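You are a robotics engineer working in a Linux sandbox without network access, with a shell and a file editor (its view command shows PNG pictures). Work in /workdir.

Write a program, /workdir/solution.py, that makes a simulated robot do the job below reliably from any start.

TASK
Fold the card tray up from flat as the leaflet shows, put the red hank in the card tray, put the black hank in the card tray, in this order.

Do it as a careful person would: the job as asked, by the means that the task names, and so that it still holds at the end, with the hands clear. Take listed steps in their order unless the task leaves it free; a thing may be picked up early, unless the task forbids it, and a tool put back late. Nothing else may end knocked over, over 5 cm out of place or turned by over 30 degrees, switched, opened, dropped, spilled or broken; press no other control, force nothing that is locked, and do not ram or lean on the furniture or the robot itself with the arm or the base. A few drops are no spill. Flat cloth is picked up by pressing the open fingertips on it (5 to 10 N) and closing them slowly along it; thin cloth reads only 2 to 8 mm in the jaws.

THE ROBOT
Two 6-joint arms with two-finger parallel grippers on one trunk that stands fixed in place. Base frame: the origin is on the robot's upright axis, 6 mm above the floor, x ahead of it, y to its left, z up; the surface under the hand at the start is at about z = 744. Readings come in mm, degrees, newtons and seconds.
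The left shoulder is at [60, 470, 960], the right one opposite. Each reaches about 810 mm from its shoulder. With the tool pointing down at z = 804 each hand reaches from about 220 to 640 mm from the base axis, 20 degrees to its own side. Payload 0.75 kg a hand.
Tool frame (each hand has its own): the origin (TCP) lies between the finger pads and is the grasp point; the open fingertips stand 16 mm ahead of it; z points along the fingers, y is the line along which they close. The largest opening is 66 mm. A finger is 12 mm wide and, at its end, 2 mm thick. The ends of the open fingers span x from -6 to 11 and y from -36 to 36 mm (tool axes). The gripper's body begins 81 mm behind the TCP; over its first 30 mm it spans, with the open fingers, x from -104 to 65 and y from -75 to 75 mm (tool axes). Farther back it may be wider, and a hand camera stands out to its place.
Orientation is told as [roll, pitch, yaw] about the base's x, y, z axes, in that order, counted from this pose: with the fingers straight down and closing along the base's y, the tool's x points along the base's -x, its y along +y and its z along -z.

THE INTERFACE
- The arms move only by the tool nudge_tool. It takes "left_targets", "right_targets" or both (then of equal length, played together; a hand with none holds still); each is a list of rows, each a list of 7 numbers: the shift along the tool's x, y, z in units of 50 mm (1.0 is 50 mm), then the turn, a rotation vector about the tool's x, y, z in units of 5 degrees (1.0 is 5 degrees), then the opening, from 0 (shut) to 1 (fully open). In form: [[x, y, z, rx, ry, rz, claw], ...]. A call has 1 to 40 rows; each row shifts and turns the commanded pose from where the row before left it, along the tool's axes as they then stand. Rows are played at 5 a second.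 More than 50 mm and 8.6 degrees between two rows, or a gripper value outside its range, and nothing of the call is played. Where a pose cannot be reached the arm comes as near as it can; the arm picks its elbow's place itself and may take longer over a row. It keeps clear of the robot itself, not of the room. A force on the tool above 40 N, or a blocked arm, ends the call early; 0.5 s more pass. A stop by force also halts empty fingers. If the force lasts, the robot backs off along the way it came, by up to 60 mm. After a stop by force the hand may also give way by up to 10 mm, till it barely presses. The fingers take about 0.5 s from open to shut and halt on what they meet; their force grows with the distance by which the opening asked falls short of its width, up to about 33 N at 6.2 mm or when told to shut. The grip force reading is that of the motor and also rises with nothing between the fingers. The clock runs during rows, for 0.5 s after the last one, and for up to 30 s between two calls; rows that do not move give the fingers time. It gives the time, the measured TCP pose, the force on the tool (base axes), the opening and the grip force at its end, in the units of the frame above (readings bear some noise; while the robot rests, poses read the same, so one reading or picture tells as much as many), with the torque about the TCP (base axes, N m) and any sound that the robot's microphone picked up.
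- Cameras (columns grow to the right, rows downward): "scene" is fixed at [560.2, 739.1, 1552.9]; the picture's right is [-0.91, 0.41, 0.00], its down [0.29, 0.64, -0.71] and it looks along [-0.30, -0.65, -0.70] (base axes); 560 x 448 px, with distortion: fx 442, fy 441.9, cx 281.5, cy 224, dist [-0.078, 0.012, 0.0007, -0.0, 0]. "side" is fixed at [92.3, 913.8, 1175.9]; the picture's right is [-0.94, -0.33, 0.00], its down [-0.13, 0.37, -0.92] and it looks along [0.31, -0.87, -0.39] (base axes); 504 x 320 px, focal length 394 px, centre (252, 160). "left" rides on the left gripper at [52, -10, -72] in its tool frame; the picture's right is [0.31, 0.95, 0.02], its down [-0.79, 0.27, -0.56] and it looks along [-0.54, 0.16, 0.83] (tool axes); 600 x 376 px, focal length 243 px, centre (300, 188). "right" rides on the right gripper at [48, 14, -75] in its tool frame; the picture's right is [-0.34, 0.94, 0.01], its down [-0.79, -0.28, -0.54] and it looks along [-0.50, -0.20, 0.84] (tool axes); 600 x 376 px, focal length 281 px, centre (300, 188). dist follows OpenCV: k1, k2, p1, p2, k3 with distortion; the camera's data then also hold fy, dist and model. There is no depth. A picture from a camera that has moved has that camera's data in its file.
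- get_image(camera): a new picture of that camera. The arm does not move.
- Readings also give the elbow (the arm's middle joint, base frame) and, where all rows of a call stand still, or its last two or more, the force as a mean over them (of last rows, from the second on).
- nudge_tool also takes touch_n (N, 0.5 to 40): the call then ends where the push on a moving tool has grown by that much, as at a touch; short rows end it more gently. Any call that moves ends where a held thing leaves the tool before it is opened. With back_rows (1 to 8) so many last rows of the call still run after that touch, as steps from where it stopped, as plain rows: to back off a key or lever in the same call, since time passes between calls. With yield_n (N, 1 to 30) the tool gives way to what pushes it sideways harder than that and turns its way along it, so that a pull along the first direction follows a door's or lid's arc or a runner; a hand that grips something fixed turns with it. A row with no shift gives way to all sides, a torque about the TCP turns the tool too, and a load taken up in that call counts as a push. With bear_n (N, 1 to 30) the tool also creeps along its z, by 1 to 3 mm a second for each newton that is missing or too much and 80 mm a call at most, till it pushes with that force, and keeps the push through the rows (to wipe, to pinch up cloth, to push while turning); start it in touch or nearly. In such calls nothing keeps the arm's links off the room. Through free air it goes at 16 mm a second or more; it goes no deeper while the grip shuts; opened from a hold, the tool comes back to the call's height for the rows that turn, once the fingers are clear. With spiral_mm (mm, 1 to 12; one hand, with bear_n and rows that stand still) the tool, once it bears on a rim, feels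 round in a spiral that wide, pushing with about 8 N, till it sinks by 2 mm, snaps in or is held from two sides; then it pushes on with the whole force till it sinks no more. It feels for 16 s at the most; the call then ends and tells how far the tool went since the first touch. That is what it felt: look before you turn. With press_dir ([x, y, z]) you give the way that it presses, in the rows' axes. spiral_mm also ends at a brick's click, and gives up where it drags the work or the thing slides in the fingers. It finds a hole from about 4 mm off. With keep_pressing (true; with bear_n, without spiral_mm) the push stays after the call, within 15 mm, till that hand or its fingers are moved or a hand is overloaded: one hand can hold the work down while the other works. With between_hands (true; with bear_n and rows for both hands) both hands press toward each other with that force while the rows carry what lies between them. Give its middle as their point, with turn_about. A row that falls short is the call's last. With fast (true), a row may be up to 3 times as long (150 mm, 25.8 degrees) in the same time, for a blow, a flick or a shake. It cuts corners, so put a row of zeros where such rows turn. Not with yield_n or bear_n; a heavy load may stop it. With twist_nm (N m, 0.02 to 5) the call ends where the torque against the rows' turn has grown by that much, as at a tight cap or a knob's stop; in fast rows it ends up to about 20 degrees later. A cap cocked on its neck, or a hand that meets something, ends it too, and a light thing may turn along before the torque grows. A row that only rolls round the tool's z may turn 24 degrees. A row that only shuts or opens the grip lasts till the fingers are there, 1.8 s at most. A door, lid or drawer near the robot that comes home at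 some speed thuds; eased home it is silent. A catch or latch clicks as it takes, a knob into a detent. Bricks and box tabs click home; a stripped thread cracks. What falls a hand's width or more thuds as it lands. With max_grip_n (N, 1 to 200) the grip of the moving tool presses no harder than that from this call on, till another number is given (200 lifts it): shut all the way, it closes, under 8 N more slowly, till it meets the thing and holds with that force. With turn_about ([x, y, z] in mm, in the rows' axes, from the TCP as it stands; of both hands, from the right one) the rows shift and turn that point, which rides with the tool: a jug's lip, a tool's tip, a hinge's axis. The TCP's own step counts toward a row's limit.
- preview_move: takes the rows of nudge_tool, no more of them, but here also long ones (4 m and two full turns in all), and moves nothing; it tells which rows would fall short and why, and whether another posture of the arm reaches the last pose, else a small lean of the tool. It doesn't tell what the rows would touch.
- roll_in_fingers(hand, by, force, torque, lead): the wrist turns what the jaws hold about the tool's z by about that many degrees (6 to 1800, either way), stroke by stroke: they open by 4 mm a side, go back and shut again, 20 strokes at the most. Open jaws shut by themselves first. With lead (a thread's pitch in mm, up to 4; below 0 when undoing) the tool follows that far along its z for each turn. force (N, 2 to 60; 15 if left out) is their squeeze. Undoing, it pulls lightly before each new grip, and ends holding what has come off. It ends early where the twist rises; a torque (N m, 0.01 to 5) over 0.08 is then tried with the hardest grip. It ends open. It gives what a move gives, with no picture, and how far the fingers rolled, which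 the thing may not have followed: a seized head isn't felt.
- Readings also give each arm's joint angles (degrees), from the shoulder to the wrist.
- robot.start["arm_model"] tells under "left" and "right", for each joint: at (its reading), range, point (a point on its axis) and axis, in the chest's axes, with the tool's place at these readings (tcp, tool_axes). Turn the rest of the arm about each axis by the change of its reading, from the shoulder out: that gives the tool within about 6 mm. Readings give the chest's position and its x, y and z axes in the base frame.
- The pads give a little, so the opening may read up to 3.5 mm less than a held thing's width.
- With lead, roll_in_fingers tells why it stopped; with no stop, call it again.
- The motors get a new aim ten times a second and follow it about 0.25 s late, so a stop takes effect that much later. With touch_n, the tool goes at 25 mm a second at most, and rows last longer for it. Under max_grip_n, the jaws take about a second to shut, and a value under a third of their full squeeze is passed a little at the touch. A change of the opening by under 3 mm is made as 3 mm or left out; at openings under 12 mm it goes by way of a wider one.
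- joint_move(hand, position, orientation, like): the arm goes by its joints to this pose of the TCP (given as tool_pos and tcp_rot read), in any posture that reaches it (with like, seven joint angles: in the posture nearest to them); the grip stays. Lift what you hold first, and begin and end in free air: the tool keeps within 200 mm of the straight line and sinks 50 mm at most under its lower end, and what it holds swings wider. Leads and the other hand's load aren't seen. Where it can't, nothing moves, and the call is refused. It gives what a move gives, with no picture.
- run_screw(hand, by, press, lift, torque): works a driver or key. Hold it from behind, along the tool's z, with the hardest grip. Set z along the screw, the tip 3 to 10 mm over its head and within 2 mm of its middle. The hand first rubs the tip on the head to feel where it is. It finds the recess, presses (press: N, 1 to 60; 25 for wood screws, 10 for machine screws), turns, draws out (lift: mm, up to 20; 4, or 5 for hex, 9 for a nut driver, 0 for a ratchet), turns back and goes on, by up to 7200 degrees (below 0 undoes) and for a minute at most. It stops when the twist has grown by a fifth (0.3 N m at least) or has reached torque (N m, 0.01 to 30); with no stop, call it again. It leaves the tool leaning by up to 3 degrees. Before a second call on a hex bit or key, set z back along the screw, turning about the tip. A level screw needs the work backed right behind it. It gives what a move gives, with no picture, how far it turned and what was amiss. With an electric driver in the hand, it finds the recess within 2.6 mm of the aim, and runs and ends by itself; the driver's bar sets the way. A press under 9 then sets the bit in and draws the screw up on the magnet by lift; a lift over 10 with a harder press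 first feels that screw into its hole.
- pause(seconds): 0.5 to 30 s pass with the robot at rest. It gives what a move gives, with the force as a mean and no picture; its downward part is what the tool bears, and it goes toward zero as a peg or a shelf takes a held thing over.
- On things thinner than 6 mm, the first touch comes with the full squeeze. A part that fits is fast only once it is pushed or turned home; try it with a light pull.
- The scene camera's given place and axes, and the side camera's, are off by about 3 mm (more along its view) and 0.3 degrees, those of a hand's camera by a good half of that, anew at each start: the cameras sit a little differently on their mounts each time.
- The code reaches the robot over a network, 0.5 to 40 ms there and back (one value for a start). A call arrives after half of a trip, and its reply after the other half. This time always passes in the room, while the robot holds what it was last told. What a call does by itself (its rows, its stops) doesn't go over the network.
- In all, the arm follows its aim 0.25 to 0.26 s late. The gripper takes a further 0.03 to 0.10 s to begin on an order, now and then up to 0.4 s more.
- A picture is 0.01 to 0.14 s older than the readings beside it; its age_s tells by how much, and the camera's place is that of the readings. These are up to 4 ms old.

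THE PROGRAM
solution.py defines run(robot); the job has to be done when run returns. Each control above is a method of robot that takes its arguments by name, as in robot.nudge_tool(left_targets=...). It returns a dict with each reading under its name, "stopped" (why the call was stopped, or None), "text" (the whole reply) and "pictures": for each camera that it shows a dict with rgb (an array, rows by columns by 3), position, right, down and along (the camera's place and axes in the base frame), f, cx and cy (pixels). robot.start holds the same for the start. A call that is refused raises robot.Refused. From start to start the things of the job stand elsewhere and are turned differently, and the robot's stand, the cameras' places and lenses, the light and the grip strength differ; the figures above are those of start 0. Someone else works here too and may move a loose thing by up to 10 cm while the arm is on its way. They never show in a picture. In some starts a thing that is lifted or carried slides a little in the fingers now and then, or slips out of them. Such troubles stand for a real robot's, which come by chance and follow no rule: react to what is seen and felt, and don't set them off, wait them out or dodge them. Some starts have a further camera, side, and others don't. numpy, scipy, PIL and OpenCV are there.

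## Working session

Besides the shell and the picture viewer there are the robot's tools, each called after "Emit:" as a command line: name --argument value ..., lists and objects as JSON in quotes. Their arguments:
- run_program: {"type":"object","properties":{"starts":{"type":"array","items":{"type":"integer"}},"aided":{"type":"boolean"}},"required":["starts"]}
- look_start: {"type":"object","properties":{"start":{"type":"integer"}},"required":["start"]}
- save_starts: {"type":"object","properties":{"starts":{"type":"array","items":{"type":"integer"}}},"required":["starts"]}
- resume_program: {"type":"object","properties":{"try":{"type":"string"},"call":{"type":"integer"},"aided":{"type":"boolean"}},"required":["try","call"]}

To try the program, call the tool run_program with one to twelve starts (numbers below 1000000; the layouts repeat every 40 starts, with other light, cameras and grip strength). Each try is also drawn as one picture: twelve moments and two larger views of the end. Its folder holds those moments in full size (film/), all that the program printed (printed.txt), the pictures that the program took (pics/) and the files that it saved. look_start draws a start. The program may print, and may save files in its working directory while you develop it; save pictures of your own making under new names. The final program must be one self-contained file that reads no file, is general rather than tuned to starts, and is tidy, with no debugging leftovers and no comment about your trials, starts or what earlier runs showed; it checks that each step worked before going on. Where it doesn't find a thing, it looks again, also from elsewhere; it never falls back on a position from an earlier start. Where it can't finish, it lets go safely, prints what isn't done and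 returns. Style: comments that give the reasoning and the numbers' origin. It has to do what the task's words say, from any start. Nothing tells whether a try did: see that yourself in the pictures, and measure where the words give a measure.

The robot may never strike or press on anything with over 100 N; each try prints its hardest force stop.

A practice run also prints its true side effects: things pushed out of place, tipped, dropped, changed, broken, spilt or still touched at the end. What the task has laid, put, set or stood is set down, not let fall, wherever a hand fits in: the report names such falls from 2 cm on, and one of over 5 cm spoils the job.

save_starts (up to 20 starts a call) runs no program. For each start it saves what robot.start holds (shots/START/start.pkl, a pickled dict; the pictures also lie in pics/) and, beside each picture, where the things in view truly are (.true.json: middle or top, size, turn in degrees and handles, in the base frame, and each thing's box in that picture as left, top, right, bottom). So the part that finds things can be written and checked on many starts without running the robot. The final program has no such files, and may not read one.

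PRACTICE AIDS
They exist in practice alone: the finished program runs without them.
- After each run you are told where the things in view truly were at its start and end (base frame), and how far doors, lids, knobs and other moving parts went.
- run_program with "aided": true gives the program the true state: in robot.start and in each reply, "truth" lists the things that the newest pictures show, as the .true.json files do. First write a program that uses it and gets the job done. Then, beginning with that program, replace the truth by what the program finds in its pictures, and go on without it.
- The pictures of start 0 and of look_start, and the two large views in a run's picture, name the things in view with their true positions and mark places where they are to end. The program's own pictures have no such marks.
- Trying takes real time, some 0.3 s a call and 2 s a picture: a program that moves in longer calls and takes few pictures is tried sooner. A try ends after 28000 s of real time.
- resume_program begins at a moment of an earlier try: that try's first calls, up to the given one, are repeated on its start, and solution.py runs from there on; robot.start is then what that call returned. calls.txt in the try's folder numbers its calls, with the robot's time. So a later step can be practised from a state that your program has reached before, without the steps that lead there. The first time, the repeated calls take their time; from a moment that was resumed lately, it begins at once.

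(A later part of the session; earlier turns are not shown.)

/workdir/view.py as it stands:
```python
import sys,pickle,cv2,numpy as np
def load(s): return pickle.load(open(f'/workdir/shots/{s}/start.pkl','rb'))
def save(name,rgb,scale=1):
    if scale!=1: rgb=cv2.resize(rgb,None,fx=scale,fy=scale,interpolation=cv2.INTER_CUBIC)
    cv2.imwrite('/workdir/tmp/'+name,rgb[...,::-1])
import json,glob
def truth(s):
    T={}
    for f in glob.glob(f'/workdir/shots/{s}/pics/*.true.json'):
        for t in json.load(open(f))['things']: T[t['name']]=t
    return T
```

```bash
cd /workdir && ls runs/003_start0 runs/003_start0/* | head -80 && cut -c1-600 runs/003_start0/printed.txt && head -8 runs/003_start0/calls.txt | cut -c1-300
```

```text
runs/003_start0/calls.txt
runs/003_start0/film.png
runs/003_start0/printed.txt
runs/003_start0/solution.py

runs/003_start0:
calls.txt
film
film.png
pics
printed.txt
solution.py

runs/003_start0/film:
00_0s.png
01_6s.png
02_6s.png
03_11s.png
04_17s.png
05_17s.png
06_18s.png
07_18s.png
08_23s.png
09_29s.png
10_29s.png
11_30s.png

runs/003_start0/pics:
000_left.json
000_left.png
000_right.json
000_right.png
000_scene.json
000_scene.png
000_side.json
000_side.png
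005_right.json
005_right.png
008_right.json
008_right.png
010_right.json
010_right.png
029_right.json
029_right.png
030_scene.json
030_scene.png
031_side.json
031_side.png
/workdir/runs/003_start0 ['stopped', 'text', 'time', 'left_tool_pos', 'left_tcp_rot', 'left_wrist_force', 'left_wrist_torque', 'left_finger_gap', 'left_grasp_force', 'left_joint angles', 'left_elbow', 'right_tool_pos', 'right_tcp_rot', 'right_wrist_force', 'right_wrist_torque', 'right_finger_gap', 'right_grasp_force', 'right_joint angles', 'right_elbow', 'chest position', 'chest axes', 'truth', 'pictures', 'arm_model']
dict_keys(['card tray', 'red hank', 'card tray inside', 'black hank', 'card tray left front ear', 'card tray left inner wall', 'card tray left wall top', 'card tray left outer wall', 'card tray front wall', 'card tray right front ear', 'card tray left back ear', 'card tray right outer wall', 'card tray right wall top', 'card tray right inner wall', 'card tray back wall', 'card tray right back ear'])
time: 2.5
left_tool_pos: [368.6, 194.0, 1007.7]
left_tcp_rot: [0.5, 0.8, -0.1]
left_wrist_force: [0.4, -0.9, 0.5]
left_wrist_torque: [0.08, -0.02, -0.04]
left_finger_gap: 65.9
left_grasp_force: 0.1
left_joint angles: [41.7, 11.7, 0.0, 84.8, 0.2, 84.4, 41.5]
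left_elbow: [149.0, 391.0, 1241.8]
right_tool_pos: [400.0, -257.5, 854.4]
right_tcp_rot: [0.5, -0.1, -0.1]
right_wrist_force: [1.0, 1.1, 1.0]
right_wrist_torque: [-0.02, 0.08, -0.01]
right_finger_gap: 65.9
right_grasp_force: 0.0
right_joint angles: [31.9, 18.8, 0.0, 105.8, 0.4, 55.1, 31.7]
right_elbow: [189.8, -388.9, 1224.8]
right joints allow a turn about the tool's z of: [140.0, -200.0]
chest position: [0.1, -0.1, 959.9]
chest axes: [[1.0, 0.0, 0.0], [0.0, 1.0, 0.0], [0.0, 0.0, 1.0]]
['stopped', 'text', 'time', 'left_tool_pos', 'left_tcp_rot', 'left_wrist_force', 'left_wrist_torque', 'left_finger_gap', 'left_grasp_force', 'left_joint angles', 'left_elbow', 'right_tool_pos', 'right_tcp_rot', 'right_wrist_force', 'right_wrist_torque', 'right_finger_gap', 'right_grasp_force', 'right_joint angles', 'right_elbow', "right joints allow a turn about the tool's z of", 'chest position', 'chest axes', 'truth', 'pictures']
[ 400. -260.  850.] 2.5 [400.0, -257.5, 854.4] [0.5, -0.1, -0.1] [1.0, 1.1, 1.0] 65.9 None [] 750.3550605773926
still 3.2 [400.0, -257.4, 854.0] [0.5, -0.1, -0.1] [0.4, 0.4, 2.2] 65.9 None [] 750.6479227542877
still 4.0 [400.0, -257.4, 854.0] [0.5, -0.1, -0.1] [0.3, 0.7, 1.8] 65.9 None [] 750.9355874061584
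still 4.7 [400.0, -257.4, 854.0] [0.5, -0.1, -0.1] [0.5, 1.0, 1.2] 65.9 None [] 751.2163791656494
taken ['stopped', 'text', 'taken', 'truth', 'pictures']
shut 5.8 [398.8, -257.5, 852.3] [0.6, 0.0, 0.0] [-0.5, 0.5, 1.5] 0.0 None [] 752.0030212402344
down 6.7 [400.6, -256.8, 805.0] [0.7, -0.3, 0.0] [1.1, 0.5, 0.9] 0.0 None [] 752.7482650279999
797 7.5 [400.5, -256.8, 801.7] [0.7, -0.3, 0.0] [-0.4, 0.0, 1.1] 0.0 None [] 753.2712640762329
794 8.2 [400.5, -256.7, 798.4] [0.6, -0.2, 0.0] [-0.5, 0.2, 0.7] 0.0 None [] 753.5715818405151
791 8.9 [400.7, -256.2, 795.8] [0.7, -0.3, 0.0] [1.4, 0.1, 1.9] 0.0 None [] 753.8676090240479
788 9.6 [400.8, -256.4, 792.6] [0.6, -0.2, 0.0] [0.3, 0.4, 1.6] 0.0 None [] 754.1663720607758
785 10.3 [401.0, -256.1, 789.3] [0.6, -0.2, 0.0] [0.4, 1.1, 1.3] 0.0 None [] 754.4762251377106
782 11.0 [401.4, -256.2, 787.6] [0.6, -0.2, 0.0] [0.6, 0.5, 2.1] 0.0 None [] 754.7802107334137
779 11.7 [401.0, -256.4, 783.3] [0.6, -0.1, 0.0] [-0.1, -0.4, 1.4] 0.0 None [] 755.2578506469727
776 12.4 [401.3, -256.0, 781.2] [0.6, -0.2, 0.0] [-0.2, -0.1, 1.6] 0.0 None [] 755.569851398468
773 13.2 [401.7, -255.7, 778.3] [0.7, -0.3, 0.0] [0.6, 1.5, 1.6] 0.0 None [] 755.8920772075653
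770 13.9 [401.7, -256.0, 774.8] [0.6, -0.2, 0.0] [-0.4, 0.5, 2.4] 0.0 None [] 756.2049422264099
767 14.6 [401.4, -256.2, 771.3] [0.5, -0.1, 0.0] [0.3, -0.2, 0.9] 0.0 None [] 756.5265352725983
764 15.3 [401.7, -256.0, 769.0] [0.6, -0.2, 0.0] [0.5, 0.3, 1.8] 0.0 None [] 756.8433828353882
761 16.0 [402.2, -255.8, 766.1] [0.6, -0.2, 0.0] [1.3, 0.7, 1.3] 0.0 None [] 757.160493850708
758 16.7 [402.3, -255.6, 763.2] [0.7, -0.3, 0.0] [0.4, 0.5, 1.4] 0.0 None [] 757.4782497882843
755 17.4 [402.0, -255.9, 761.0] [0.7, -0.3, 0.0] [0.3, -0.8, 2.9] 0.0 None [] 757.9986615180969
752 18.2 [402.2, -256.0, 760.9] [0.7, -0.5, 0.0] [-2.1, -2.0, 19.3] 0.0 None [] 758.4082856178284
755 18.9 [402.1, -256.0, 760.9] [0.7, -0.5, 0.0] [-1.9, -1.8, 14.1] 0.0 None [] 759.59423828125
758 19.6 [402.0, -255.9, 761.0] [0.7, -0.4, 0.0] [0.1, -0.1, 8.8] 0.0 None [] 759.9975392818451
761 20.3 [400.8, -256.5, 761.2] [0.5, -0.1, 0.0] [0.6, 0.4, -0.8] 0.0 None [] 760.4028279781342
764 21.0 [399.4, -257.6, 761.2] [0.2, 0.3, 0.0] [0.7, 0.5, -1.9] 0.0 None [] 760.7161512374878
767 21.8 [398.2, -258.2, 761.0] [0.0, 0.7, 0.0] [1.6, 1.1, -1.4] 0.0 None [] 761.0151989459991
770 22.5 [397.7, -258.4, 763.4] [0.0, 0.8, 0.0] [2.1, 1.7, -1.9] 0.0 None [] 761.3274526596069
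773 23.2 [397.7, -258.6, 766.2] [-0.1, 0.8, 0.0] [2.3, 1.4, -2.1] 0.0 None [] 761.6468391418457
776 23.9 [397.5, -258.6, 769.6] [-0.1, 0.9, 0.0] [2.1, 0.3, -2.4] 0.0 None [] 762.1285483837128
801 24.6 [395.8, -259.7, 794.1] [-0.1, 1.0, 0.0] [0.8, 1.5, -1.9] 0.0 None [] 762.452507019043
touch 28.5 [401.2, -256.4, 761.0] [0.5, -0.1, 0.0] [0.6, 0.6, 2.9] 0.0 stopped in row 17 (right hand): the force on the tool changed by as much as was asked; the commanded pose now lies on the row's line, as far along as the tool got [] 764.1592104434967
time: 28.5
left_tool_pos: [368.6, 194.0, 1007.7]
left_tcp_rot: [0.5, 0.8, -0.1]
left_wrist_force: [0.6, -0.7, 0.5]
left_wrist_torque: [0.05, -0.02, 0.01]
left_finger_gap: 65.9
left_grasp_force: 0.1
left_joint angles: [41.7, 11.7, 0.0, 84.8, 0.2, 84.4, 41.5]
left_elbow: [149.0, 391.0, 1241.8]
right_tool_pos: [401.2, -256.4, 761.0]
right_tcp_rot: [0.5, -0.1, 0.0]
right_wrist_force: [0.6, 0.6, 2.9]
right_wrist_torque: [0.13, -0.1, -0.04]
right_finger_gap: 0.0
right_grasp_force: 24.6
right_joint angles: [31.9, 30.7, 0.0, 108.3, 0.6, 40.6, 31.4]
right_elbow: [233.9, -362.0, 1187.0]
right joints allow a turn about the tool's z of: [140.0, -200.0]
chest position: [0.1, 0.0, 959.9]
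chest axes: [[1.0, 0.0, 0.0], [0.0, 1.0, -0.0001], [0.0, 0.0001, 1.0]]
stopped in row 17 (right hand): the force on the tool changed by as much as was asked; the commanded pose now lies on the row's line, as far along as the tool got
still 29.2 [401.2, -256.4, 761.0] [0.5, -0.1, 0.0] [4.1, 1.8, 2.3] 0.0 None [] 764.7665300369263
up25 30.0 [397.8, -258.6, 779.3] [0.0, 0.7, 0.0] [2.1, 1.0, -1.5] 0.0 None [] 765.1432340145111
{'stopped': None, 'text': 'every row is in reach', 'every row is in reach': '', 'truth': [{'name': 'card tray', 'centre': [456.0, -8.0, 746.0], 'size': [203.0, 144.0, 3.0], 'yaw': -98.0, 'tilt': 0, 'foot_top_z': [744.0, 747.0]}, {'name': 'red hank', 'centre': [319.0, 414.0, 756.0], 'size': [126.0, 45.0, 23.0], 'yaw': -129.0, 'tilt': 0, 'foot_top_z': [744.0, 767.0]}, {'name': 'card tray inside', 'top': [460.0, -9.0, 747.0], 'size': [159.0, 117.0], 'yaw': -98.0}, {'name': 'black hank', 'centre': [429.0, -391.0, 756.0], 'size': [126.0, 45.0, 23.0], 'yaw': -161.0, 'tilt': 0, 'foot_top_z': [744.0, 
1 2.5 s nudge_tool
2 3.2 s nudge_tool
3 4.0 s nudge_tool
4 4.7 s nudge_tool
5 4.7 s get_image
6 5.8 s nudge_tool
7 5.8 s get_image
8 6.7 s nudge_tool
```

View /workdir/runs/003_start0/film.png

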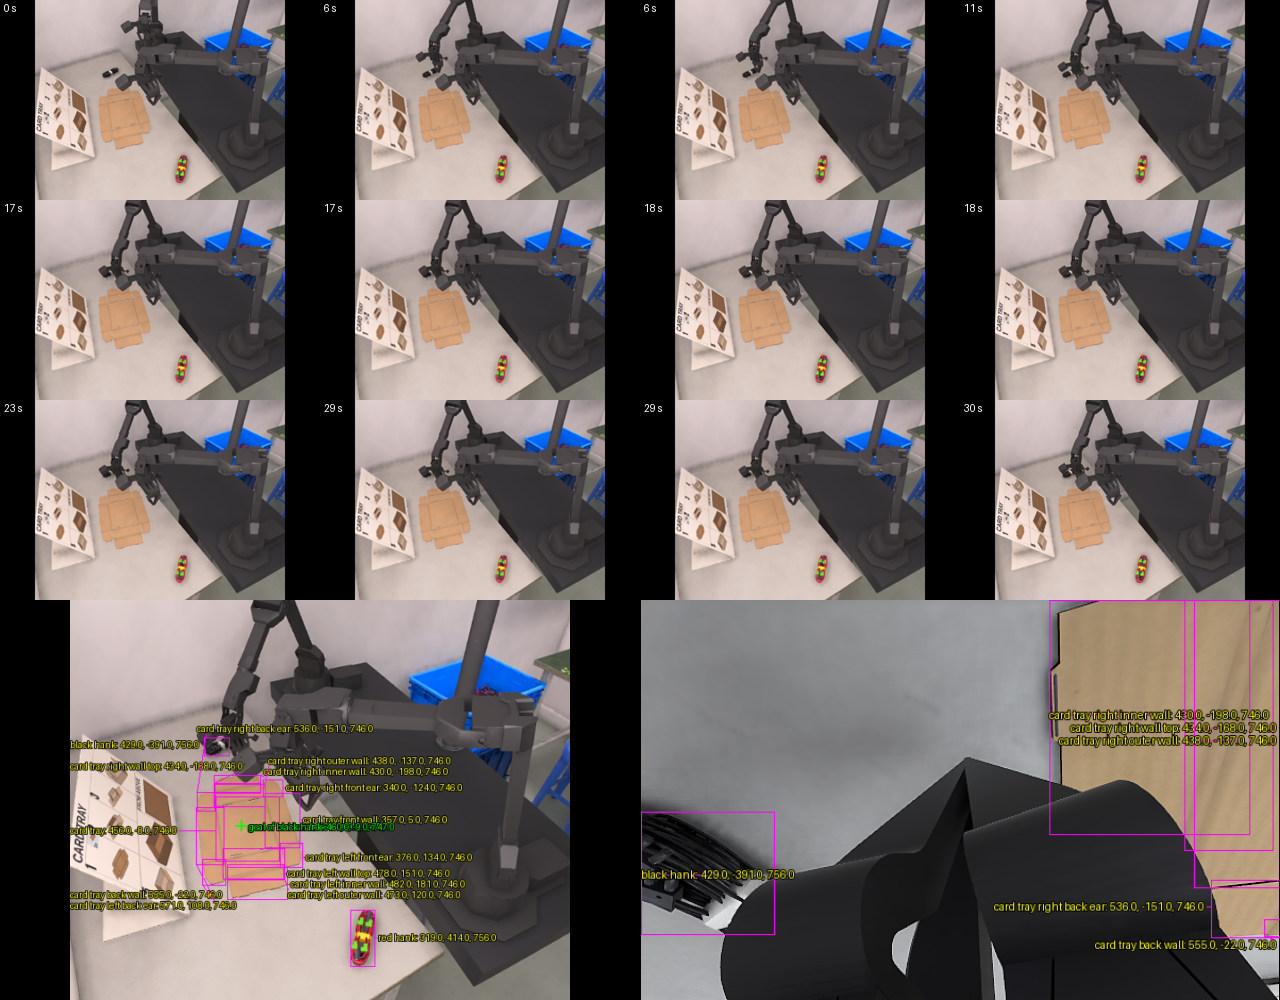

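```bash
cd /workdir && cat >> view.py <<'E'
def pic(path):
    d=json.load(open(path.replace('.png','.json')))
    d={k:(np.array(v) if isinstance(v,list) else v) for k,v in d.items()}
    d['rgb']=cv2.imread(path)[...,::-1].copy(); return d
def sheet(paths,name='s.png',cols=3,w=600,h=376,label=True):
    ims=[]
    for p in paths:
        im=cv2.imread(p)[...,::-1].copy() if isinstance(p,str) else p
        k=min(w/im.shape[1],h/im.shape[0]); im=cv2.resize(im,None,fx=k,fy=k,interpolation=cv2.INTER_CUBIC if k>1 else cv2.INTER_AREA)
        c=np.zeros((h,w,3),np.uint8); c[:im.shape[0],:im.shape[1]]=im[:h,:w]
        if isinstance(p,str) and label: cv2.putText(c,p.split('/')[-1][:-4],(4,16),0,0.55,(255,255,0),1,cv2.LINE_AA)
        ims.append(c)
    while len(ims)%cols: ims.append(np.zeros((h,w,3),np.uint8))
    save(name,np.vstack([np.hstack(ims[i:i+cols]) for i in range(0,len(ims),cols)]))
if __name__=='__main__':
    a=sys.argv[1:]
    sheet(a[3:],cols=int(a[0]),w=int(a[1]),h=int(a[2]))
E
python3 view.py 2 900 564 runs/003_start0/pics/{005_right,010_right,029_right,031_side}.png
```

```text
(no output)
```

View /workdir/tmp/s.png

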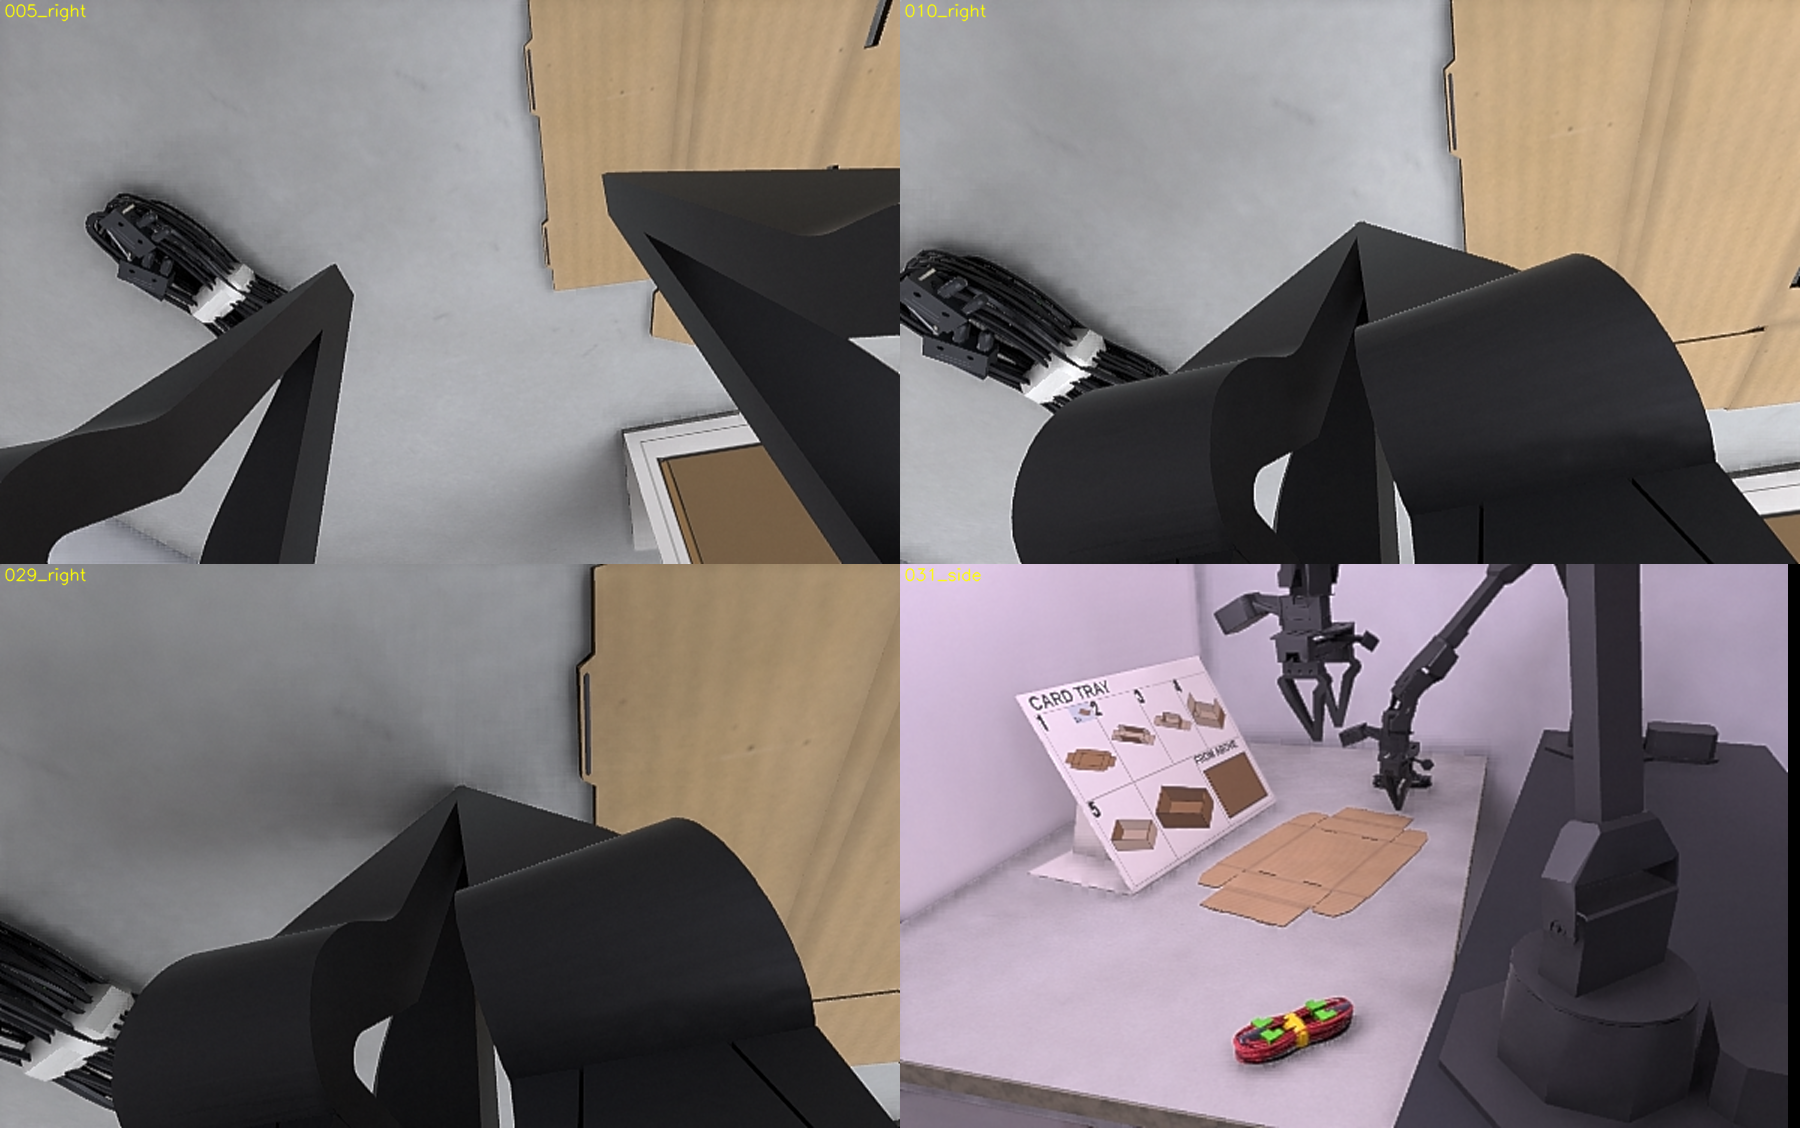

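```bash
cd /workdir && cat > dev/lib0.py <<'E'
import numpy as np, time, pickle
from scipy.spatial.transform import Rotation as Rot
np.set_printoptions(precision=1,suppress=True,linewidth=200)
R0=np.diag([-1.,1,-1])
A=lambda *a: np.array(a,float)
def rv(v): return Rot.from_rotvec(v).as_matrix()
def Rx(a): return rv(A(np.radians(a),0,0))
def Ry(a): return rv(A(0,np.radians(a),0))
def Rz(a): return rv(A(0,0,np.radians(a)))
def pose(r,h): return np.array(r[h+'_tool_pos'],float), Rot.from_euler('xyz',r[h+'_tcp_rot'],degrees=True).as_matrix()@R0
def ori(az,lean,spin):
    """tool z leans by `lean` from straight down toward azimuth az; spin = yaw of tool before leaning"""
    ax=A(np.sin(np.radians(az)),-np.cos(np.radians(az)),0)
    return rv(ax*np.radians(lean))@Rz(spin)@R0
SH={'front wall':'F','back wall':'B','left front ear':'lf','left back ear':'lb','right front ear':'rf','right back ear':'rb','left outer wall':'Lo','left wall top':'Lt','left inner wall':'Li','right outer wall':'Ro','right wall top':'Rt','right inner wall':'Ri'}
class Bot:
    def __init__(s,robot):
        s.robot=robot; s.r=robot.start; s.T={}; s.log=[]
        s.cmd={h:pose(s.r,h) for h in('left','right')}
        s.claw={h:min(1,max(0,s.r[h+'_finger_gap']/65.9)) for h in('left','right')}
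        s.upd(s.r)
    def upd(s,r):
        for t in r.get('truth',[]): s.T[t['name']]=t
    def meas(s,h): return pose(s.r,h)
    def state(s):
        c=s.T['card tray']
        return ' '.join(f"{v}{s.T['card tray '+k]['now']:.0f}" for k,v in SH.items() if 'card tray '+k in s.T and abs(s.T['card tray '+k]['now'])>0.5)+f" | {c['centre'][0]:.0f},{c['centre'][1]:.0f},{c['centre'][2]:.0f} y{c['yaw']:.0f} t{c['tilt']}"
    def image(s,c):
        r=s.robot.get_image(camera=c); s.upd(r); p=r['pictures'][c]
        s.log.append(dict(cam=c,pic=p,r={k:v for k,v in s.r.items() if k not in('pictures','truth','text')},T=dict(s.T)))
        return p
    def dump(s): pickle.dump(dict(log=s.log,model=s.robot.start.get('arm_model')),open('log.pkl','wb'))
    def path(s,step=30,ang=7,**kw):
        """kw left/right: list of (p,R,claw) way points of equal length"""
        way={h:kw.pop(h) for h in('left','right') if h in kw}
        n=len(next(iter(way.values())))
        seq={h:[(*s.cmd[h],s.claw[h])] for h in way}
        for i in range(n):
            m=1
            for h in way:
                p,R,c=seq[h][-1]; p1,R1,c1=way[h][i]
                m=int(max(m,np.ceil(np.linalg.norm(p1-p)/step-1e-6),np.ceil(np.degrees(Rot.from_matrix(R.T@R1).magnitude())/ang-1e-6)))
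            for h in way:
                p,R,c=seq[h][-1]; p1,R1,c1=way[h][i]; w=Rot.from_matrix(R.T@R1).as_rotvec()
                if c1 is None: c1=c
                for k in range(1,m+1): seq[h].append((p+(p1-p)*k/m,R@rv(w*k/m),c1))
        N=len(next(iter(seq.values())))-1
        for a in range(0,N,40):
            rows={}
            for h in way:
                q=seq[h][a:a+41]
                rows[h+'_targets']=[[float(v) for v in(*(R.T@(p1-p)/50),*(np.degrees(Rot.from_matrix(R.T@R1).as_rotvec())/5),c1)] for (p,R,c),(p1,R1,c1) in zip(q,q[1:])]
            s.r=s.robot.nudge_tool(**rows,**kw); s.upd(s.r)
            st=s.r['stopped']
            ex=[l for l in s.r['text'].split('\n') if not l.startswith(('time','left_','right_','chest','left joints','right joints','truth','stopped in row'))]
            if ex: print('   >>',ex)
            if st:
                import re
                m=re.search(r'row (\d+)',st); k=a+int(m.group(1)) if m else min(N,a+40)
                if 'as much as was asked' not in st: print('   STOP',st)
                for h in way:
                    pm=s.meas(h)[0]; (p,R,c),(p1,R1,c1)=seq[h][k-1],seq[h][k]; d=p1-p
                    t=(pm-p)@d/(d@d) if d@d>1e-6 else 1
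                    s.cmd[h]=(p+t*d,R1); s.claw[h]=c1
                return st
            for h in way:
                p,R,c=seq[h][min(N,a+40)]; s.cmd[h]=(p,R); s.claw[h]=c
    def go(s,h,p,R=None,claw=None,**kw):
        return s.path(**{h:[(np.array(p,float),s.cmd[h][1] if R is None else R,claw)]},**kw)
    def by(s,h,d,claw=None,**kw): return s.go(h,s.cmd[h][0]+d,None,claw,**kw)
class Tray:
    def __init__(s,T):
        P=lambda n:np.array(T['card tray '+n]['pivot'])
        c=T['card tray']; s.L,s.W=c['size'][:2]
        s.yaw=(c['yaw']+180)%180-90
        s.R=Rz(s.yaw); s.o=A(*c['centre'][:2],c['foot_top_z'][0])
        s.H=np.linalg.norm(P('left wall top')-P('left outer wall'))
    def w(s,*p): return s.o+s.R@np.ravel(p)
    def l(s,p): return s.R.T@(p-s.o)
E
cat > dev/e1.py <<'E'
def run(robot):
    b=Bot(robot); t=Tray(b.T); print(t.yaw,t.H)
    # left hand holds the base
    RL=t.R@ori(-55,30,0); tipL=A(2.5,0,16)
    RR=t.R@ori(90,42,0); tipR=A(2.5,-34,16)
    ye=-(t.L/2+2*t.H+6.5-2)
    b.path(left=[(t.w(-20,50,40)-RL@tipL,RL,0)],right=[(t.w(0,ye-20,30)-RR@tipR,RR,1)])
    def show(tag):
        p,R=b.meas('right'); print(tag,'cmd',t.l(b.cmd['right'][0]+b.cmd['right'][1]@tipR),'tip',t.l(p+R@tipR),'F',t.R.T@b.r['right_wrist_force'],b.state())
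    print(b.by('left',A(0,0,-60),step=3,touch_n=4)); b.by('left',A(0,0,-10)); print(b.r['left_wrist_force'],b.r['left_tool_pos'])
    b.image('right')
    print(b.by('right',A(0,0,-50),step=3,touch_n=4)); show('touch')
    b.by('right',A(0,0,-2)); show('press')
    b.image('left'); b.image('right'); b.image('side')
    for i in range(11):
        b.by('right',t.R@A(0,3,0)); show('in')
    b.image('right')
    for i in range(8):
        b.by('right',t.R@A(0,1,3)); show('up')
    b.image('right'); b.image('side')
    for i in range(14):
        b.by('right',t.R@A(0,10,1)); show('fwd')
        if i%4==1: b.image('side')
    for i in range(8):
        b.by('right',t.R@A(0,-15,0)); show('back')
    b.image('side')
    for i in range(3):
        b.r=robot.pause(seconds=5); b.upd(b.r); show('wait')
E
cat dev/lib0.py dev/e1.py > solution.py
```

```text
(no output)
```

Emit:
run_program --starts '[0]' --aided true

```text
start 0: the program ran to its end; ended at 57 s after 61 calls; force stops 0; side effects: lead tray is still touched; picture: runs/004_start0/film.png
truly, at the start (base frame, mm): card tray middle [456.0, -8.0, 746.0], turned -98.0 degrees; red hank middle [319.0, 414.0, 756.0], turned -129.0 degrees; card tray inside top [460.0, -9.0, 747.0], turned -98.0 degrees; black hank middle [429.0, -391.0, 756.0], turned -161.0 degrees; card tray left front ear middle [376.0, 134.0, 746.0], turned to 0.0 degrees (shut 90.0, open 0.0); card tray left inner wall middle [482.0, 181.0, 746.0], turned to 0.0 degrees (shut 90.0, open 0.0); card tray left wall top middle [478.0, 151.0, 746.0], turned to 0.0 degrees (shut 90.0, open 0.0); card tray left outer wall middle [473.0, 120.0, 746.0], turned to 0.0 degrees (shut 90.0, open 0.0); card tray front wall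 middle [357.0, 5.0, 746.0], turned to 0.0 degrees (shut 90.0, open 0.0); card tray right front ear middle [340.0, -124.0, 746.0], turned to 0.0 degrees (shut 90.0, open 0.0); card tray left back ear middle [571.0, 108.0, 746.0], turned to 0.0 degrees (shut 90.0, open 0.0); card tray right outer wall middle [438.0, -137.0, 746.0], turned to 0.0 degrees (shut 90.0, open 0.0); card tray right wall top middle [434.0, -168.0, 746.0], turned to 0.0 degrees (shut 90.0, open 0.0); card tray right inner wall middle [430.0, -198.0, 746.0], turned to 0.0 degrees (shut 90.0, open 0.0); card tray back wall middle [555.0, -22.0, 746.0], turned to 0.0 degrees (shut 90.0, open 0.0); card tray right back ear middle [536.0, -151.0, 746.0], turned to 0.0 degrees (shut 90.0, open 0.0)
truly, at the end (base frame, mm): card tray middle [458.0, 3.0, 746.0], turned -98.0 degrees; red hank middle [319.0, 414.0, 756.0], turned -129.0 degrees; card tray inside top [462.0, 3.0, 747.0], turned -98.0 degrees; black hank middle [429.0, -391.0, 756.0], turned -161.0 degrees; card tray right wall top middle [435.0, -156.0, 746.0], turned to -0.0 degrees (shut 90.0, open 0.0); card tray right inner wall middle [431.0, -186.0, 746.0], turned to -0.0 degrees (shut 90.0, open 0.0); card tray right outer wall middle [440.0, -125.0, 746.0], turned to 0.0 degrees (shut 90.0, open 0.0); card tray left outer wall middle [477.0, 132.0, 746.0], turned to 0.0 degrees (shut 90.0, open 0.0); card tray front wall middle [359.0, 18.0, 746.0], turned to 0.0 degrees (shut 90.0, open 0.0); card tray left wall top middle [481.0, 163.0, 746.0], turned to -0.0 degrees (shut 90.0, open 0.0); card tray left front ear middle [379.0, 147.0, 746.0], turned to 0.0 degrees (shut 90.0, open 0.0); card tray right front ear middle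 [342.0, -112.0, 746.0], turned to 0.0 degrees (shut 90.0, open 0.0); card tray right back ear middle [537.0, -140.0, 746.0], turned to 0.0 degrees (shut 90.0, open 0.0); card tray back wall middle [557.0, -11.0, 746.0], turned to 0.0 degrees (shut 90.0, open 0.0); card tray left back ear middle [574.0, 119.0, 746.0], turned to 0.0 degrees (shut 90.0, open 0.0); card tray left inner wall middle [486.0, 193.0, 746.0], turned to -0.0 degrees (shut 90.0, open 0.0)
truly, parts that move: card tray left front ear turns from 90 (shut) to 0 (open) degrees: 0 at the start, 0 to 0 on the way, 0 at the end; card tray left inner wall turns from 90 (shut) to 0 (open) degrees: 0 at the start, 0 to 0 on the way, -0 at the end; card tray left wall top turns from 90 (shut) to 0 (open) degrees: 0 at the start, 0 to 0 on the way, -0 at the end; card tray left outer wall turns from 90 (shut) to 0 (open) degrees: 0 at the start, 0 to 0 on the way, 0 at the end; card tray front wall turns from 90 (shut) to 0 (open) degrees: 0 at the start, 0 to 0 on the way, 0 at the end; card tray right front ear turns from 90 (shut) to 0 (open) degrees: 0 at the start, 0 to 0 on the way, 0 at the end; card tray left back ear turns from 90 (shut) to 0 (open) degrees: 0 at the start, 0 to 0 on the way, 0 at the end; card tray right outer wall turns from 90 (shut) to 0 (open) degrees: 0 at the start, 0 to 0.1 on the way, 0 at the end
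197.9   28.3] tip [  -2.6 -200.2   19. ] F [-0.1  0.6 -3.1]  | 458,3,746 y-98 t0
fwd cmd [  -0.  -187.9   29.3] tip [  -3.1 -188.3   23.9] F [-1.6 -0.  -0.9]  | 458,3,746 y-98 t0
fwd cmd [   0.  -177.9   30.3] tip [  -1.5 -176.5   29.2] F [-1.9 -1.9  0.2]  | 458,3,746 y-98 t0
fwd cmd [   0.  -167.9   31.3] tip [   0.7 -166.8   34.1] F [-2.3 -2.1  1.6]  | 458,3,746 y-98 t0
fwd cmd [   0.  -157.9   32.3] tip [  -0.4 -156.6   35.3] F [-2.2 -1.7  0.6]  | 458,3,746 y-98 t0
fwd cmd [   0.  -147.9   33.3] tip [  -0.4 -147.    36.3] F [-1.9 -2.   1.7]  | 458,3,746 y-98 t0
fwd cmd [   0.  -137.9   34.3] tip [  -0.2 -137.3   37.7] F [-2.9 -2.7  1. ]  | 458,3,746 y-98 t0
fwd cmd [   0.  -127.9   35.3] tip [   0.  -127.7   38.5] F [-2.5 -2.   1.8]  | 458,3,746 y-98 t0
fwd cmd [   0.  -117.9   36.3] tip [   0.3 -117.5   39.8] F [-3.1 -2.2  0.3]  | 458,3,746 y-98 t0
fwd cmd [   0.  -107.9   37.3] tip [   0.3 -107.    39.9] F [-3.4 -2.4  1.7]  | 458,3,746 y-98 t0
fwd cmd [  0.  -97.9  38.3] tip [  1.3 -97.3  41.1] F [-2.6 -3.6  1.5]  | 458,3,746 y-98 t0
fwd cmd [  0.  -87.9  39.3] tip [  0.1 -87.1  41.9] F [-3.1 -2.6  0.5]  | 458,3,746 y-98 t0
fwd cmd [  0.  -77.9  40.3] tip [ -0.1 -78.4  42.3] F [-2.6 -2.2  1. ]  | 458,3,746 y-98 t0
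fwd cmd [  0.  -67.9  41.3] tip [  0.5 -68.5  44.6] F [-2.5 -2.7  1.8]  | 458,3,746 y-98 t0
fwd cmd [  0.  -57.9  42.3] tip [  1.  -58.9  45.6] F [-3.4 -2.9  1. ]  | 458,3,746 y-98 t0
back cmd [  0.  -72.9  42.3] tip [  1.9 -72.2  36.2] F [ 4.2  2.7 -2.1]  | 458,3,746 y-98 t0
back cmd [  0.  -87.9  42.3] tip [  1.8 -87.1  34.1] F [ 2.9  3.  -3.1]  | 458,3,746 y-98 t0
back cmd [   0.  -102.9   42.3] tip [   2.1 -102.6   34.7] F [ 3.5  3.1 -1.7]  | 458,3,746 y-98 t0
back cmd [   0.  -117.9   42.3] tip [   2.1 -117.1   36.2] F [ 3.9  2.5 -2. ]  | 458,3,746 y-98 t0
back cmd [   0.  -132.9   42.3] tip [   0.9 -131.4   35.9] F [ 2.7  2.8 -2.6]  | 458,3,746 y-98 t0
back cmd [   0.  -147.9   42.3] tip [   1.7 -145.6   37. ] F [ 2.6  2.4 -3.1]  | 458,3,746 y-98 t0
back cmd [   0.  -162.9   42.3] tip [   0.8 -159.4   38.2] F [ 3.2  2.5 -2.3]  | 458,3,746 y-98 t0
back cmd [   0.  -177.9   42.3] tip [   1.7 -173.9   37.8] F [ 3.1  2.4 -2.4]  | 458,3,746 y-98 t0
wait cmd [   0.  -177.9   42.3] tip [   1.6 -174.    37.9] F [ 3.1  1.7 -2.5]  | 458,3,746 y-98 t0
wait cmd [   0.  -177.9   42.3] tip [   1.6 -174.    37.9] F [ 3.   3.  -2.6]  | 458,3,746 y-98 t0
wait cmd [   0.  -177.9   42.3] tip [   1.6 -174.    37.9] F [ 2.4  2.1 -2.4]  | 458,3,746 y-98 t0
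```

```bash
cd /workdir && head -28 runs/004_start0/printed.txt | cut -c1-200; ls runs/004_start0/pics/*.png | tail -n +5 | head -6 | xargs python3 view.py 3 600 376
```

```text
-8.0 56.43580423808985
stopped in row 15 (left hand): the force on the tool changed by as much as was asked; the commanded pose now lies on the row's line, as far along as the tool got
[-4.3, 6.8, 10.3] [443.5, 50.9, 762.2]
stopped in row 12 (right hand): the force on the tool changed by as much as was asked; the commanded pose now lies on the row's line, as far along as the tool got
touch cmd [   0.  -238.9    6.3] tip [   0.  -235.5    6.1] F [-1.4 -1.6  7.1]  | 456,-8,746 y-98 t0
press cmd [   0.  -238.9    4.3] tip [  -0.  -235.5    6.2] F [-4.  -1.5  6.3]  | 456,-8,746 y-98 t0
in cmd [  -0.  -235.9    4.3] tip [  -0.  -235.4    6.3] F [-5.3 -5.7  6.5]  | 456,-8,746 y-98 t0
in cmd [  -0.  -232.9    4.3] tip [   1.2 -234.4    6.5] F [-4.4 -5.6  4.6]  | 456,-8,746 y-98 t0
in cmd [  -0.  -229.9    4.3] tip [   2.7 -232.3    6.4] F [-3.7 -3.8  3.3]  | 456,-8,746 y-98 t0
in cmd [  -0.  -226.9    4.3] tip [   3.5 -230.     6.4] F [-2.  -5.8  7.1]  | 456,-8,746 y-98 t0
in cmd [  -0.  -223.9    4.3] tip [   4.2 -226.5    6.5] F [-2.2 -6.2  5.9]  | 456,-8,746 y-98 t0
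in cmd [  -0.  -220.9    4.3] tip [  -0.3 -218.3    7.2] F [-3.1 -1.7  1.3]  | 456,-8,746 y-98 t0
in cmd [  -0.  -217.9    4.3] tip [   1.  -217.1    6.5] F [-3.  -2.6  1.2]  | 456,-8,746 y-98 t0
in cmd [  -0.  -214.9    4.3] tip [   2.5 -217.2    6.3] F [-2.9 -4.4  2.7]  | 456,-8,746 y-98 t0
in cmd [  -0.  -211.9    4.3] tip [   4.7 -216.2    6.5] F [-3.8 -5.4  3. ]  | 457,-8,746 y-98 t0
in cmd [  -0.  -208.9    4.3] tip [   6.4 -215.2    6.4] F [-2.4 -6.7  2. ]  | 457,-7,746 y-97 t0
in cmd [  -0.  -205.9    4.3] tip [   7.4 -212.3    6.4] F [-2. -6.  3.]  | 458,-4,746 y-97 t0
up cmd [  -0.  -204.9    7.3] tip [   6.  -210.3    6.4] F [-1.  -4.8  1.7]  | 458,-2,746 y-97 t0
up cmd [  -0.  -203.9   10.3] tip [   4.  -208.9    6.4] F [-0.3 -3.9  1.9]  | 458,0,746 y-98 t0
up cmd [  -0.  -202.9   13.3] tip [   1.3 -207.2    6.4] F [ 1.1 -1.2 -0.8]  | 458,2,746 y-98 t0
up cmd [  -0.  -201.9   16.3] tip [  -1.4 -204.     8.6] F [ 0.5 -0.5 -2.2]  | 458,3,746 y-98 t0
up cmd [  -0.  -200.9   19.3] tip [  -3.  -202.4   10.8] F [ 0.1  0.8 -3. ]  | 458,3,746 y-98 t0
up cmd [  -0.  -199.9   22.3] tip [  -3.1 -202.    12.9] F [-1.5 -0.  -2.6]  | 458,3,746 y-98 t0
up cmd [  -0.  -198.9   25.3] tip [  -3.  -201.7   15.9] F [-0.4 -0.9 -2.7]  | 458,3,746 y-98 t0
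up cmd [  -0.  -197.9   28.3] tip [  -2.6 -200.2   19. ] F [-0.1  0.6 -3.1]  | 458,3,746 y-98 t0
fwd cmd [  -0.  -187.9   29.3] tip [  -3.1 -188.3   23.9] F [-1.6 -0.  -0.9]  | 458,3,746 y-98 t0
fwd cmd [   0.  -177.9   30.3] tip [  -1.5 -176.5   29.2] F [-1.9 -1.9  0.2]  | 458,3,746 y-98 t0
fwd cmd [   0.  -167.9   31.3] tip [   0.7 -166.8   34.1] F [-2.3 -2.1  1.6]  | 458,3,746 y-98 t0
```

View /workdir/tmp/s.png

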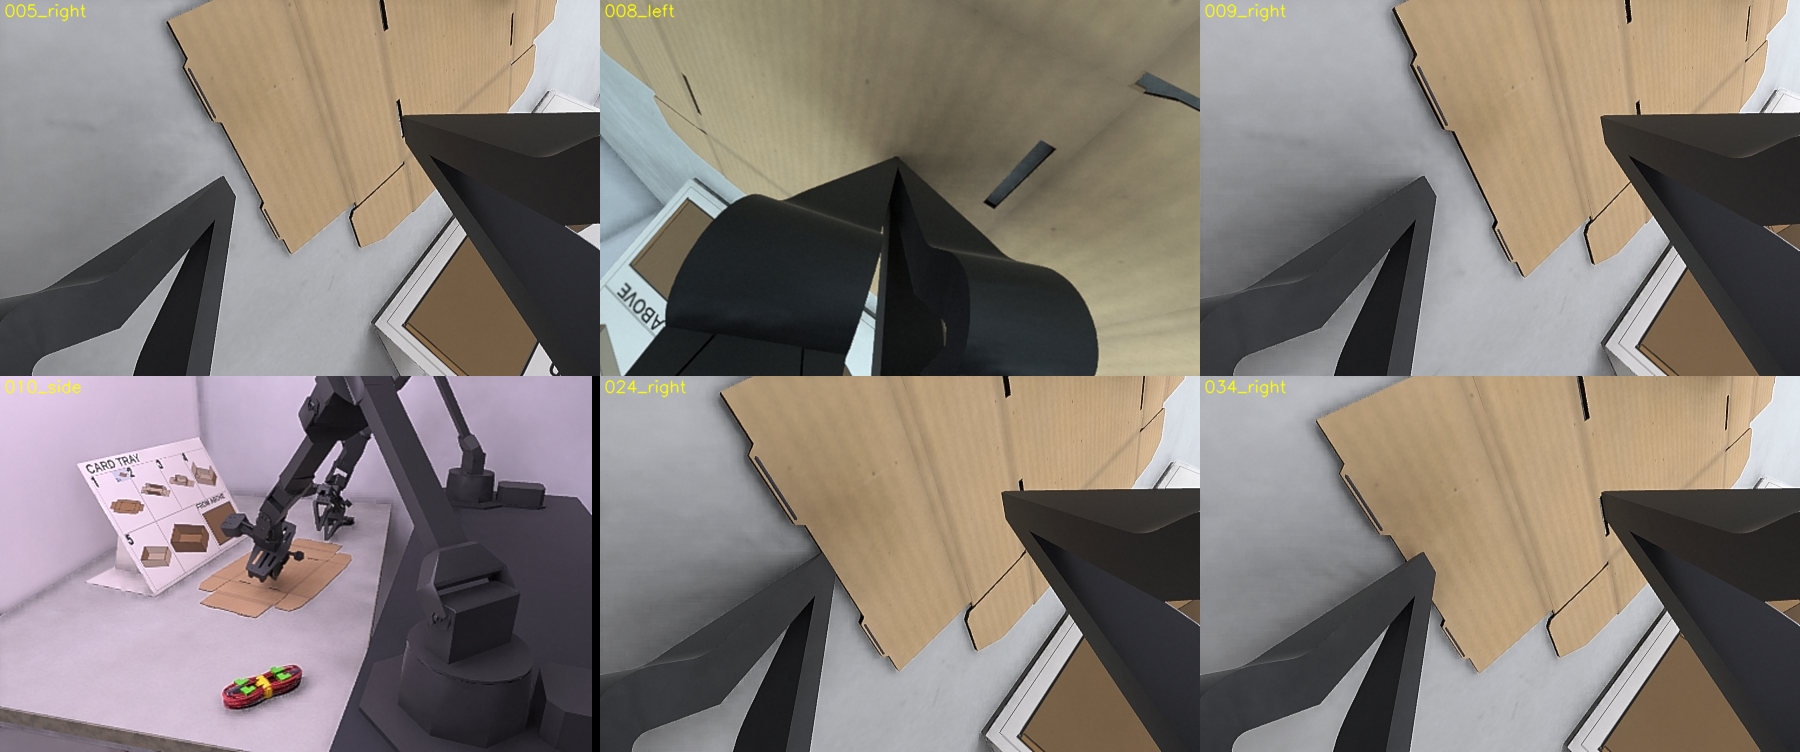

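```bash
cd /workdir && cat >> dev/lib0.py <<'E'
import builtins
_out=open('out.txt','w')
def print(*a): builtins.print(*a,file=_out,flush=True)
E
cat > dev/e1.py <<'E'
def run(robot):
    b=Bot(robot); t=Tray(b.T); print(t.yaw,t.H)
    RL=t.R@ori(-55,30,0); tipL=A(2.5,0,16)
    RR=t.R@ori(90,42,0); tipR=A(2.5,-34,16)
    ye=-(t.L/2+2*t.H+6.5-2)
    RV=t.R@ori(90,42,90)
    b.path(left=[(t.w(0,20,40)-RL@tipL,RL,0)],right=[(t.w(0,ye+40,22)-RV@tipL,RV,1)])
    def show(tag):
        p,R=b.meas('right'); print(tag,'cmd',t.l(b.cmd['right'][0]+b.cmd['right'][1]@tipR)[1:],'tip',t.l(p+R@tipR),'F',t.R.T@b.r['right_wrist_force'],'L',t.l(b.meas('left')[0])[:2],t.R.T@b.r['left_wrist_force'],b.state())
    b.by('left',A(0,0,-60),step=3,touch_n=4); b.by('left',A(0,0,-22),step=5)
    b.image('right')
    b.by('right',A(0,-30,40))
    b.go('right',t.w(0,ye-8,30)-RR@tipR,RR)
    b.by('right',A(0,0,-50),step=3,touch_n=4); show('touch')
    for i in range(9):
        b.by('right',t.R@A(0,4,0)); show('in')
    b.image('right')
    for i in range(10):
        b.by('right',t.R@A(0,1,3)); show('up')
    b.image('right'); b.image('side')
    if b.T['card tray right outer wall']['now']<2: return
    for i in range(14):
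        b.by('right',t.R@A(0,10,1)); show('fwd')
        if i%4==1: b.image('side')
    for i in range(8):
        b.by('right',t.R@A(0,-15,0)); show('back')
    b.image('side')
    for i in range(3):
        b.r=robot.pause(seconds=5); b.upd(b.r); show('wait')
E
cat dev/lib0.py dev/e1.py > solution.py
```

```text
(no output)
```

Emit:
run_program --starts '[0]' --aided true

```text
start 0: the program ran to its end; ended at 29 s after 29 calls; force stops 0; side effects: lead tray is still touched; picture: runs/005_start0/film.png
truly, at the start (base frame, mm): card tray middle [456.0, -8.0, 746.0], turned -98.0 degrees; red hank middle [319.0, 414.0, 756.0], turned -129.0 degrees; card tray inside top [460.0, -9.0, 747.0], turned -98.0 degrees; black hank middle [429.0, -391.0, 756.0], turned -161.0 degrees; card tray left front ear middle [376.0, 134.0, 746.0], turned to 0.0 degrees (shut 90.0, open 0.0); card tray left inner wall middle [482.0, 181.0, 746.0], turned to 0.0 degrees (shut 90.0, open 0.0); card tray left wall top middle [478.0, 151.0, 746.0], turned to 0.0 degrees (shut 90.0, open 0.0); card tray left outer wall middle [473.0, 120.0, 746.0], turned to 0.0 degrees (shut 90.0, open 0.0); card tray front wall middle [357.0, 5.0, 746.0], turned to 0.0 degrees (shut 90.0, open 0.0); card tray right front ear middle [340.0, -124.0, 746.0], turned to 0.0 degrees (shut 90.0, open 0.0); card tray left back ear middle [571.0, 108.0, 746.0], turned to 0.0 degrees (shut 90.0, open 0.0); card tray right outer wall middle [438.0, -137.0, 746.0], turned to 0.0 degrees (shut 90.0, open 0.0); card tray right wall top middle [434.0, -168.0, 746.0], turned to 0.0 degrees (shut 90.0, open 0.0); card tray right inner wall middle [430.0, -198.0, 746.0], turned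 to 0.0 degrees (shut 90.0, open 0.0); card tray back wall middle [555.0, -22.0, 746.0], turned to 0.0 degrees (shut 90.0, open 0.0); card tray right back ear middle [536.0, -151.0, 746.0], turned to 0.0 degrees (shut 90.0, open 0.0)
truly, at the end (base frame, mm): card tray middle [460.0, 4.0, 746.0], turned -97.0 degrees; red hank middle [319.0, 414.0, 756.0], turned -129.0 degrees; card tray inside top [464.0, 3.0, 747.0], turned -97.0 degrees; black hank middle [429.0, -391.0, 756.0], turned -161.0 degrees; card tray right inner wall middle [436.0, -186.0, 746.0], turned to 0.0 degrees (shut 90.0, open 0.0); card tray right wall top middle [440.0, -156.0, 746.0], turned to -0.0 degrees (shut 90.0, open 0.0); card tray right outer wall middle [444.0, -125.0, 746.0], turned to 0.0 degrees (shut 90.0, open 0.0); card tray back wall middle [559.0, -9.0, 746.0], turned to 0.0 degrees (shut 90.0, open 0.0); card tray front wall middle [361.0, 17.0, 746.0], turned to 0.0 degrees (shut 90.0, open 0.0); card tray left outer wall middle [476.0, 132.0, 746.0], turned to 0.0 degrees (shut 90.0, open 0.0); card tray right front ear middle [346.0, -113.0, 746.0], turned to 0.0 degrees (shut 90.0, open 0.0); card tray right back ear middle [541.0, -138.0, 746.0], turned to 0.0 degrees (shut 90.0, open 0.0); card tray left wall top middle [480.0, 163.0, 746.0], turned to 0.0 degrees (shut 90.0, open 0.0); card tray left back ear middle [574.0, 121.0, 746.0], turned to 0.0 degrees (shut 90.0, open 0.0); card tray left front ear middle [379.0, 146.0, 746.0], turned to 0.0 degrees (shut 90.0, open 0.0); card tray left inner wall middle [484.0, 194.0, 746.0], turned to 0.0 degrees (shut 90.0, open 0.0)
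truly, parts that move: card tray left front ear turns from 90 (shut) to 0 (open) degrees: 0 at the start, 0 to 0 on the way, 0 at the end; card tray left inner wall turns from 90 (shut) to 0 (open) degrees: 0 at the start, 0 to 0 on the way, 0 at the end; card tray left wall top turns from 90 (shut) to 0 (open) degrees: 0 at the start, 0 to 0 on the way, 0 at the end; card tray left outer wall turns from 90 (shut) to 0 (open) degrees: 0 at the start, 0 to 0 on the way, 0 at the end; card tray front wall turns from 90 (shut) to 0 (open) degrees: 0 at the start, 0 to 0 on the way, 0 at the end; card tray right front ear turns from 90 (shut) to 0 (open) degrees: 0 at the start, 0 to 0 on the way, 0 at the end; card tray left back ear turns from 90 (shut) to 0 (open) degrees: 0 at the start, 0 to 0 on the way, 0 at the end; card tray right outer wall turns from 90 (shut) to 0 (open) degrees: 0 at the start, 0 to 0 on the way, 0 at the end
```

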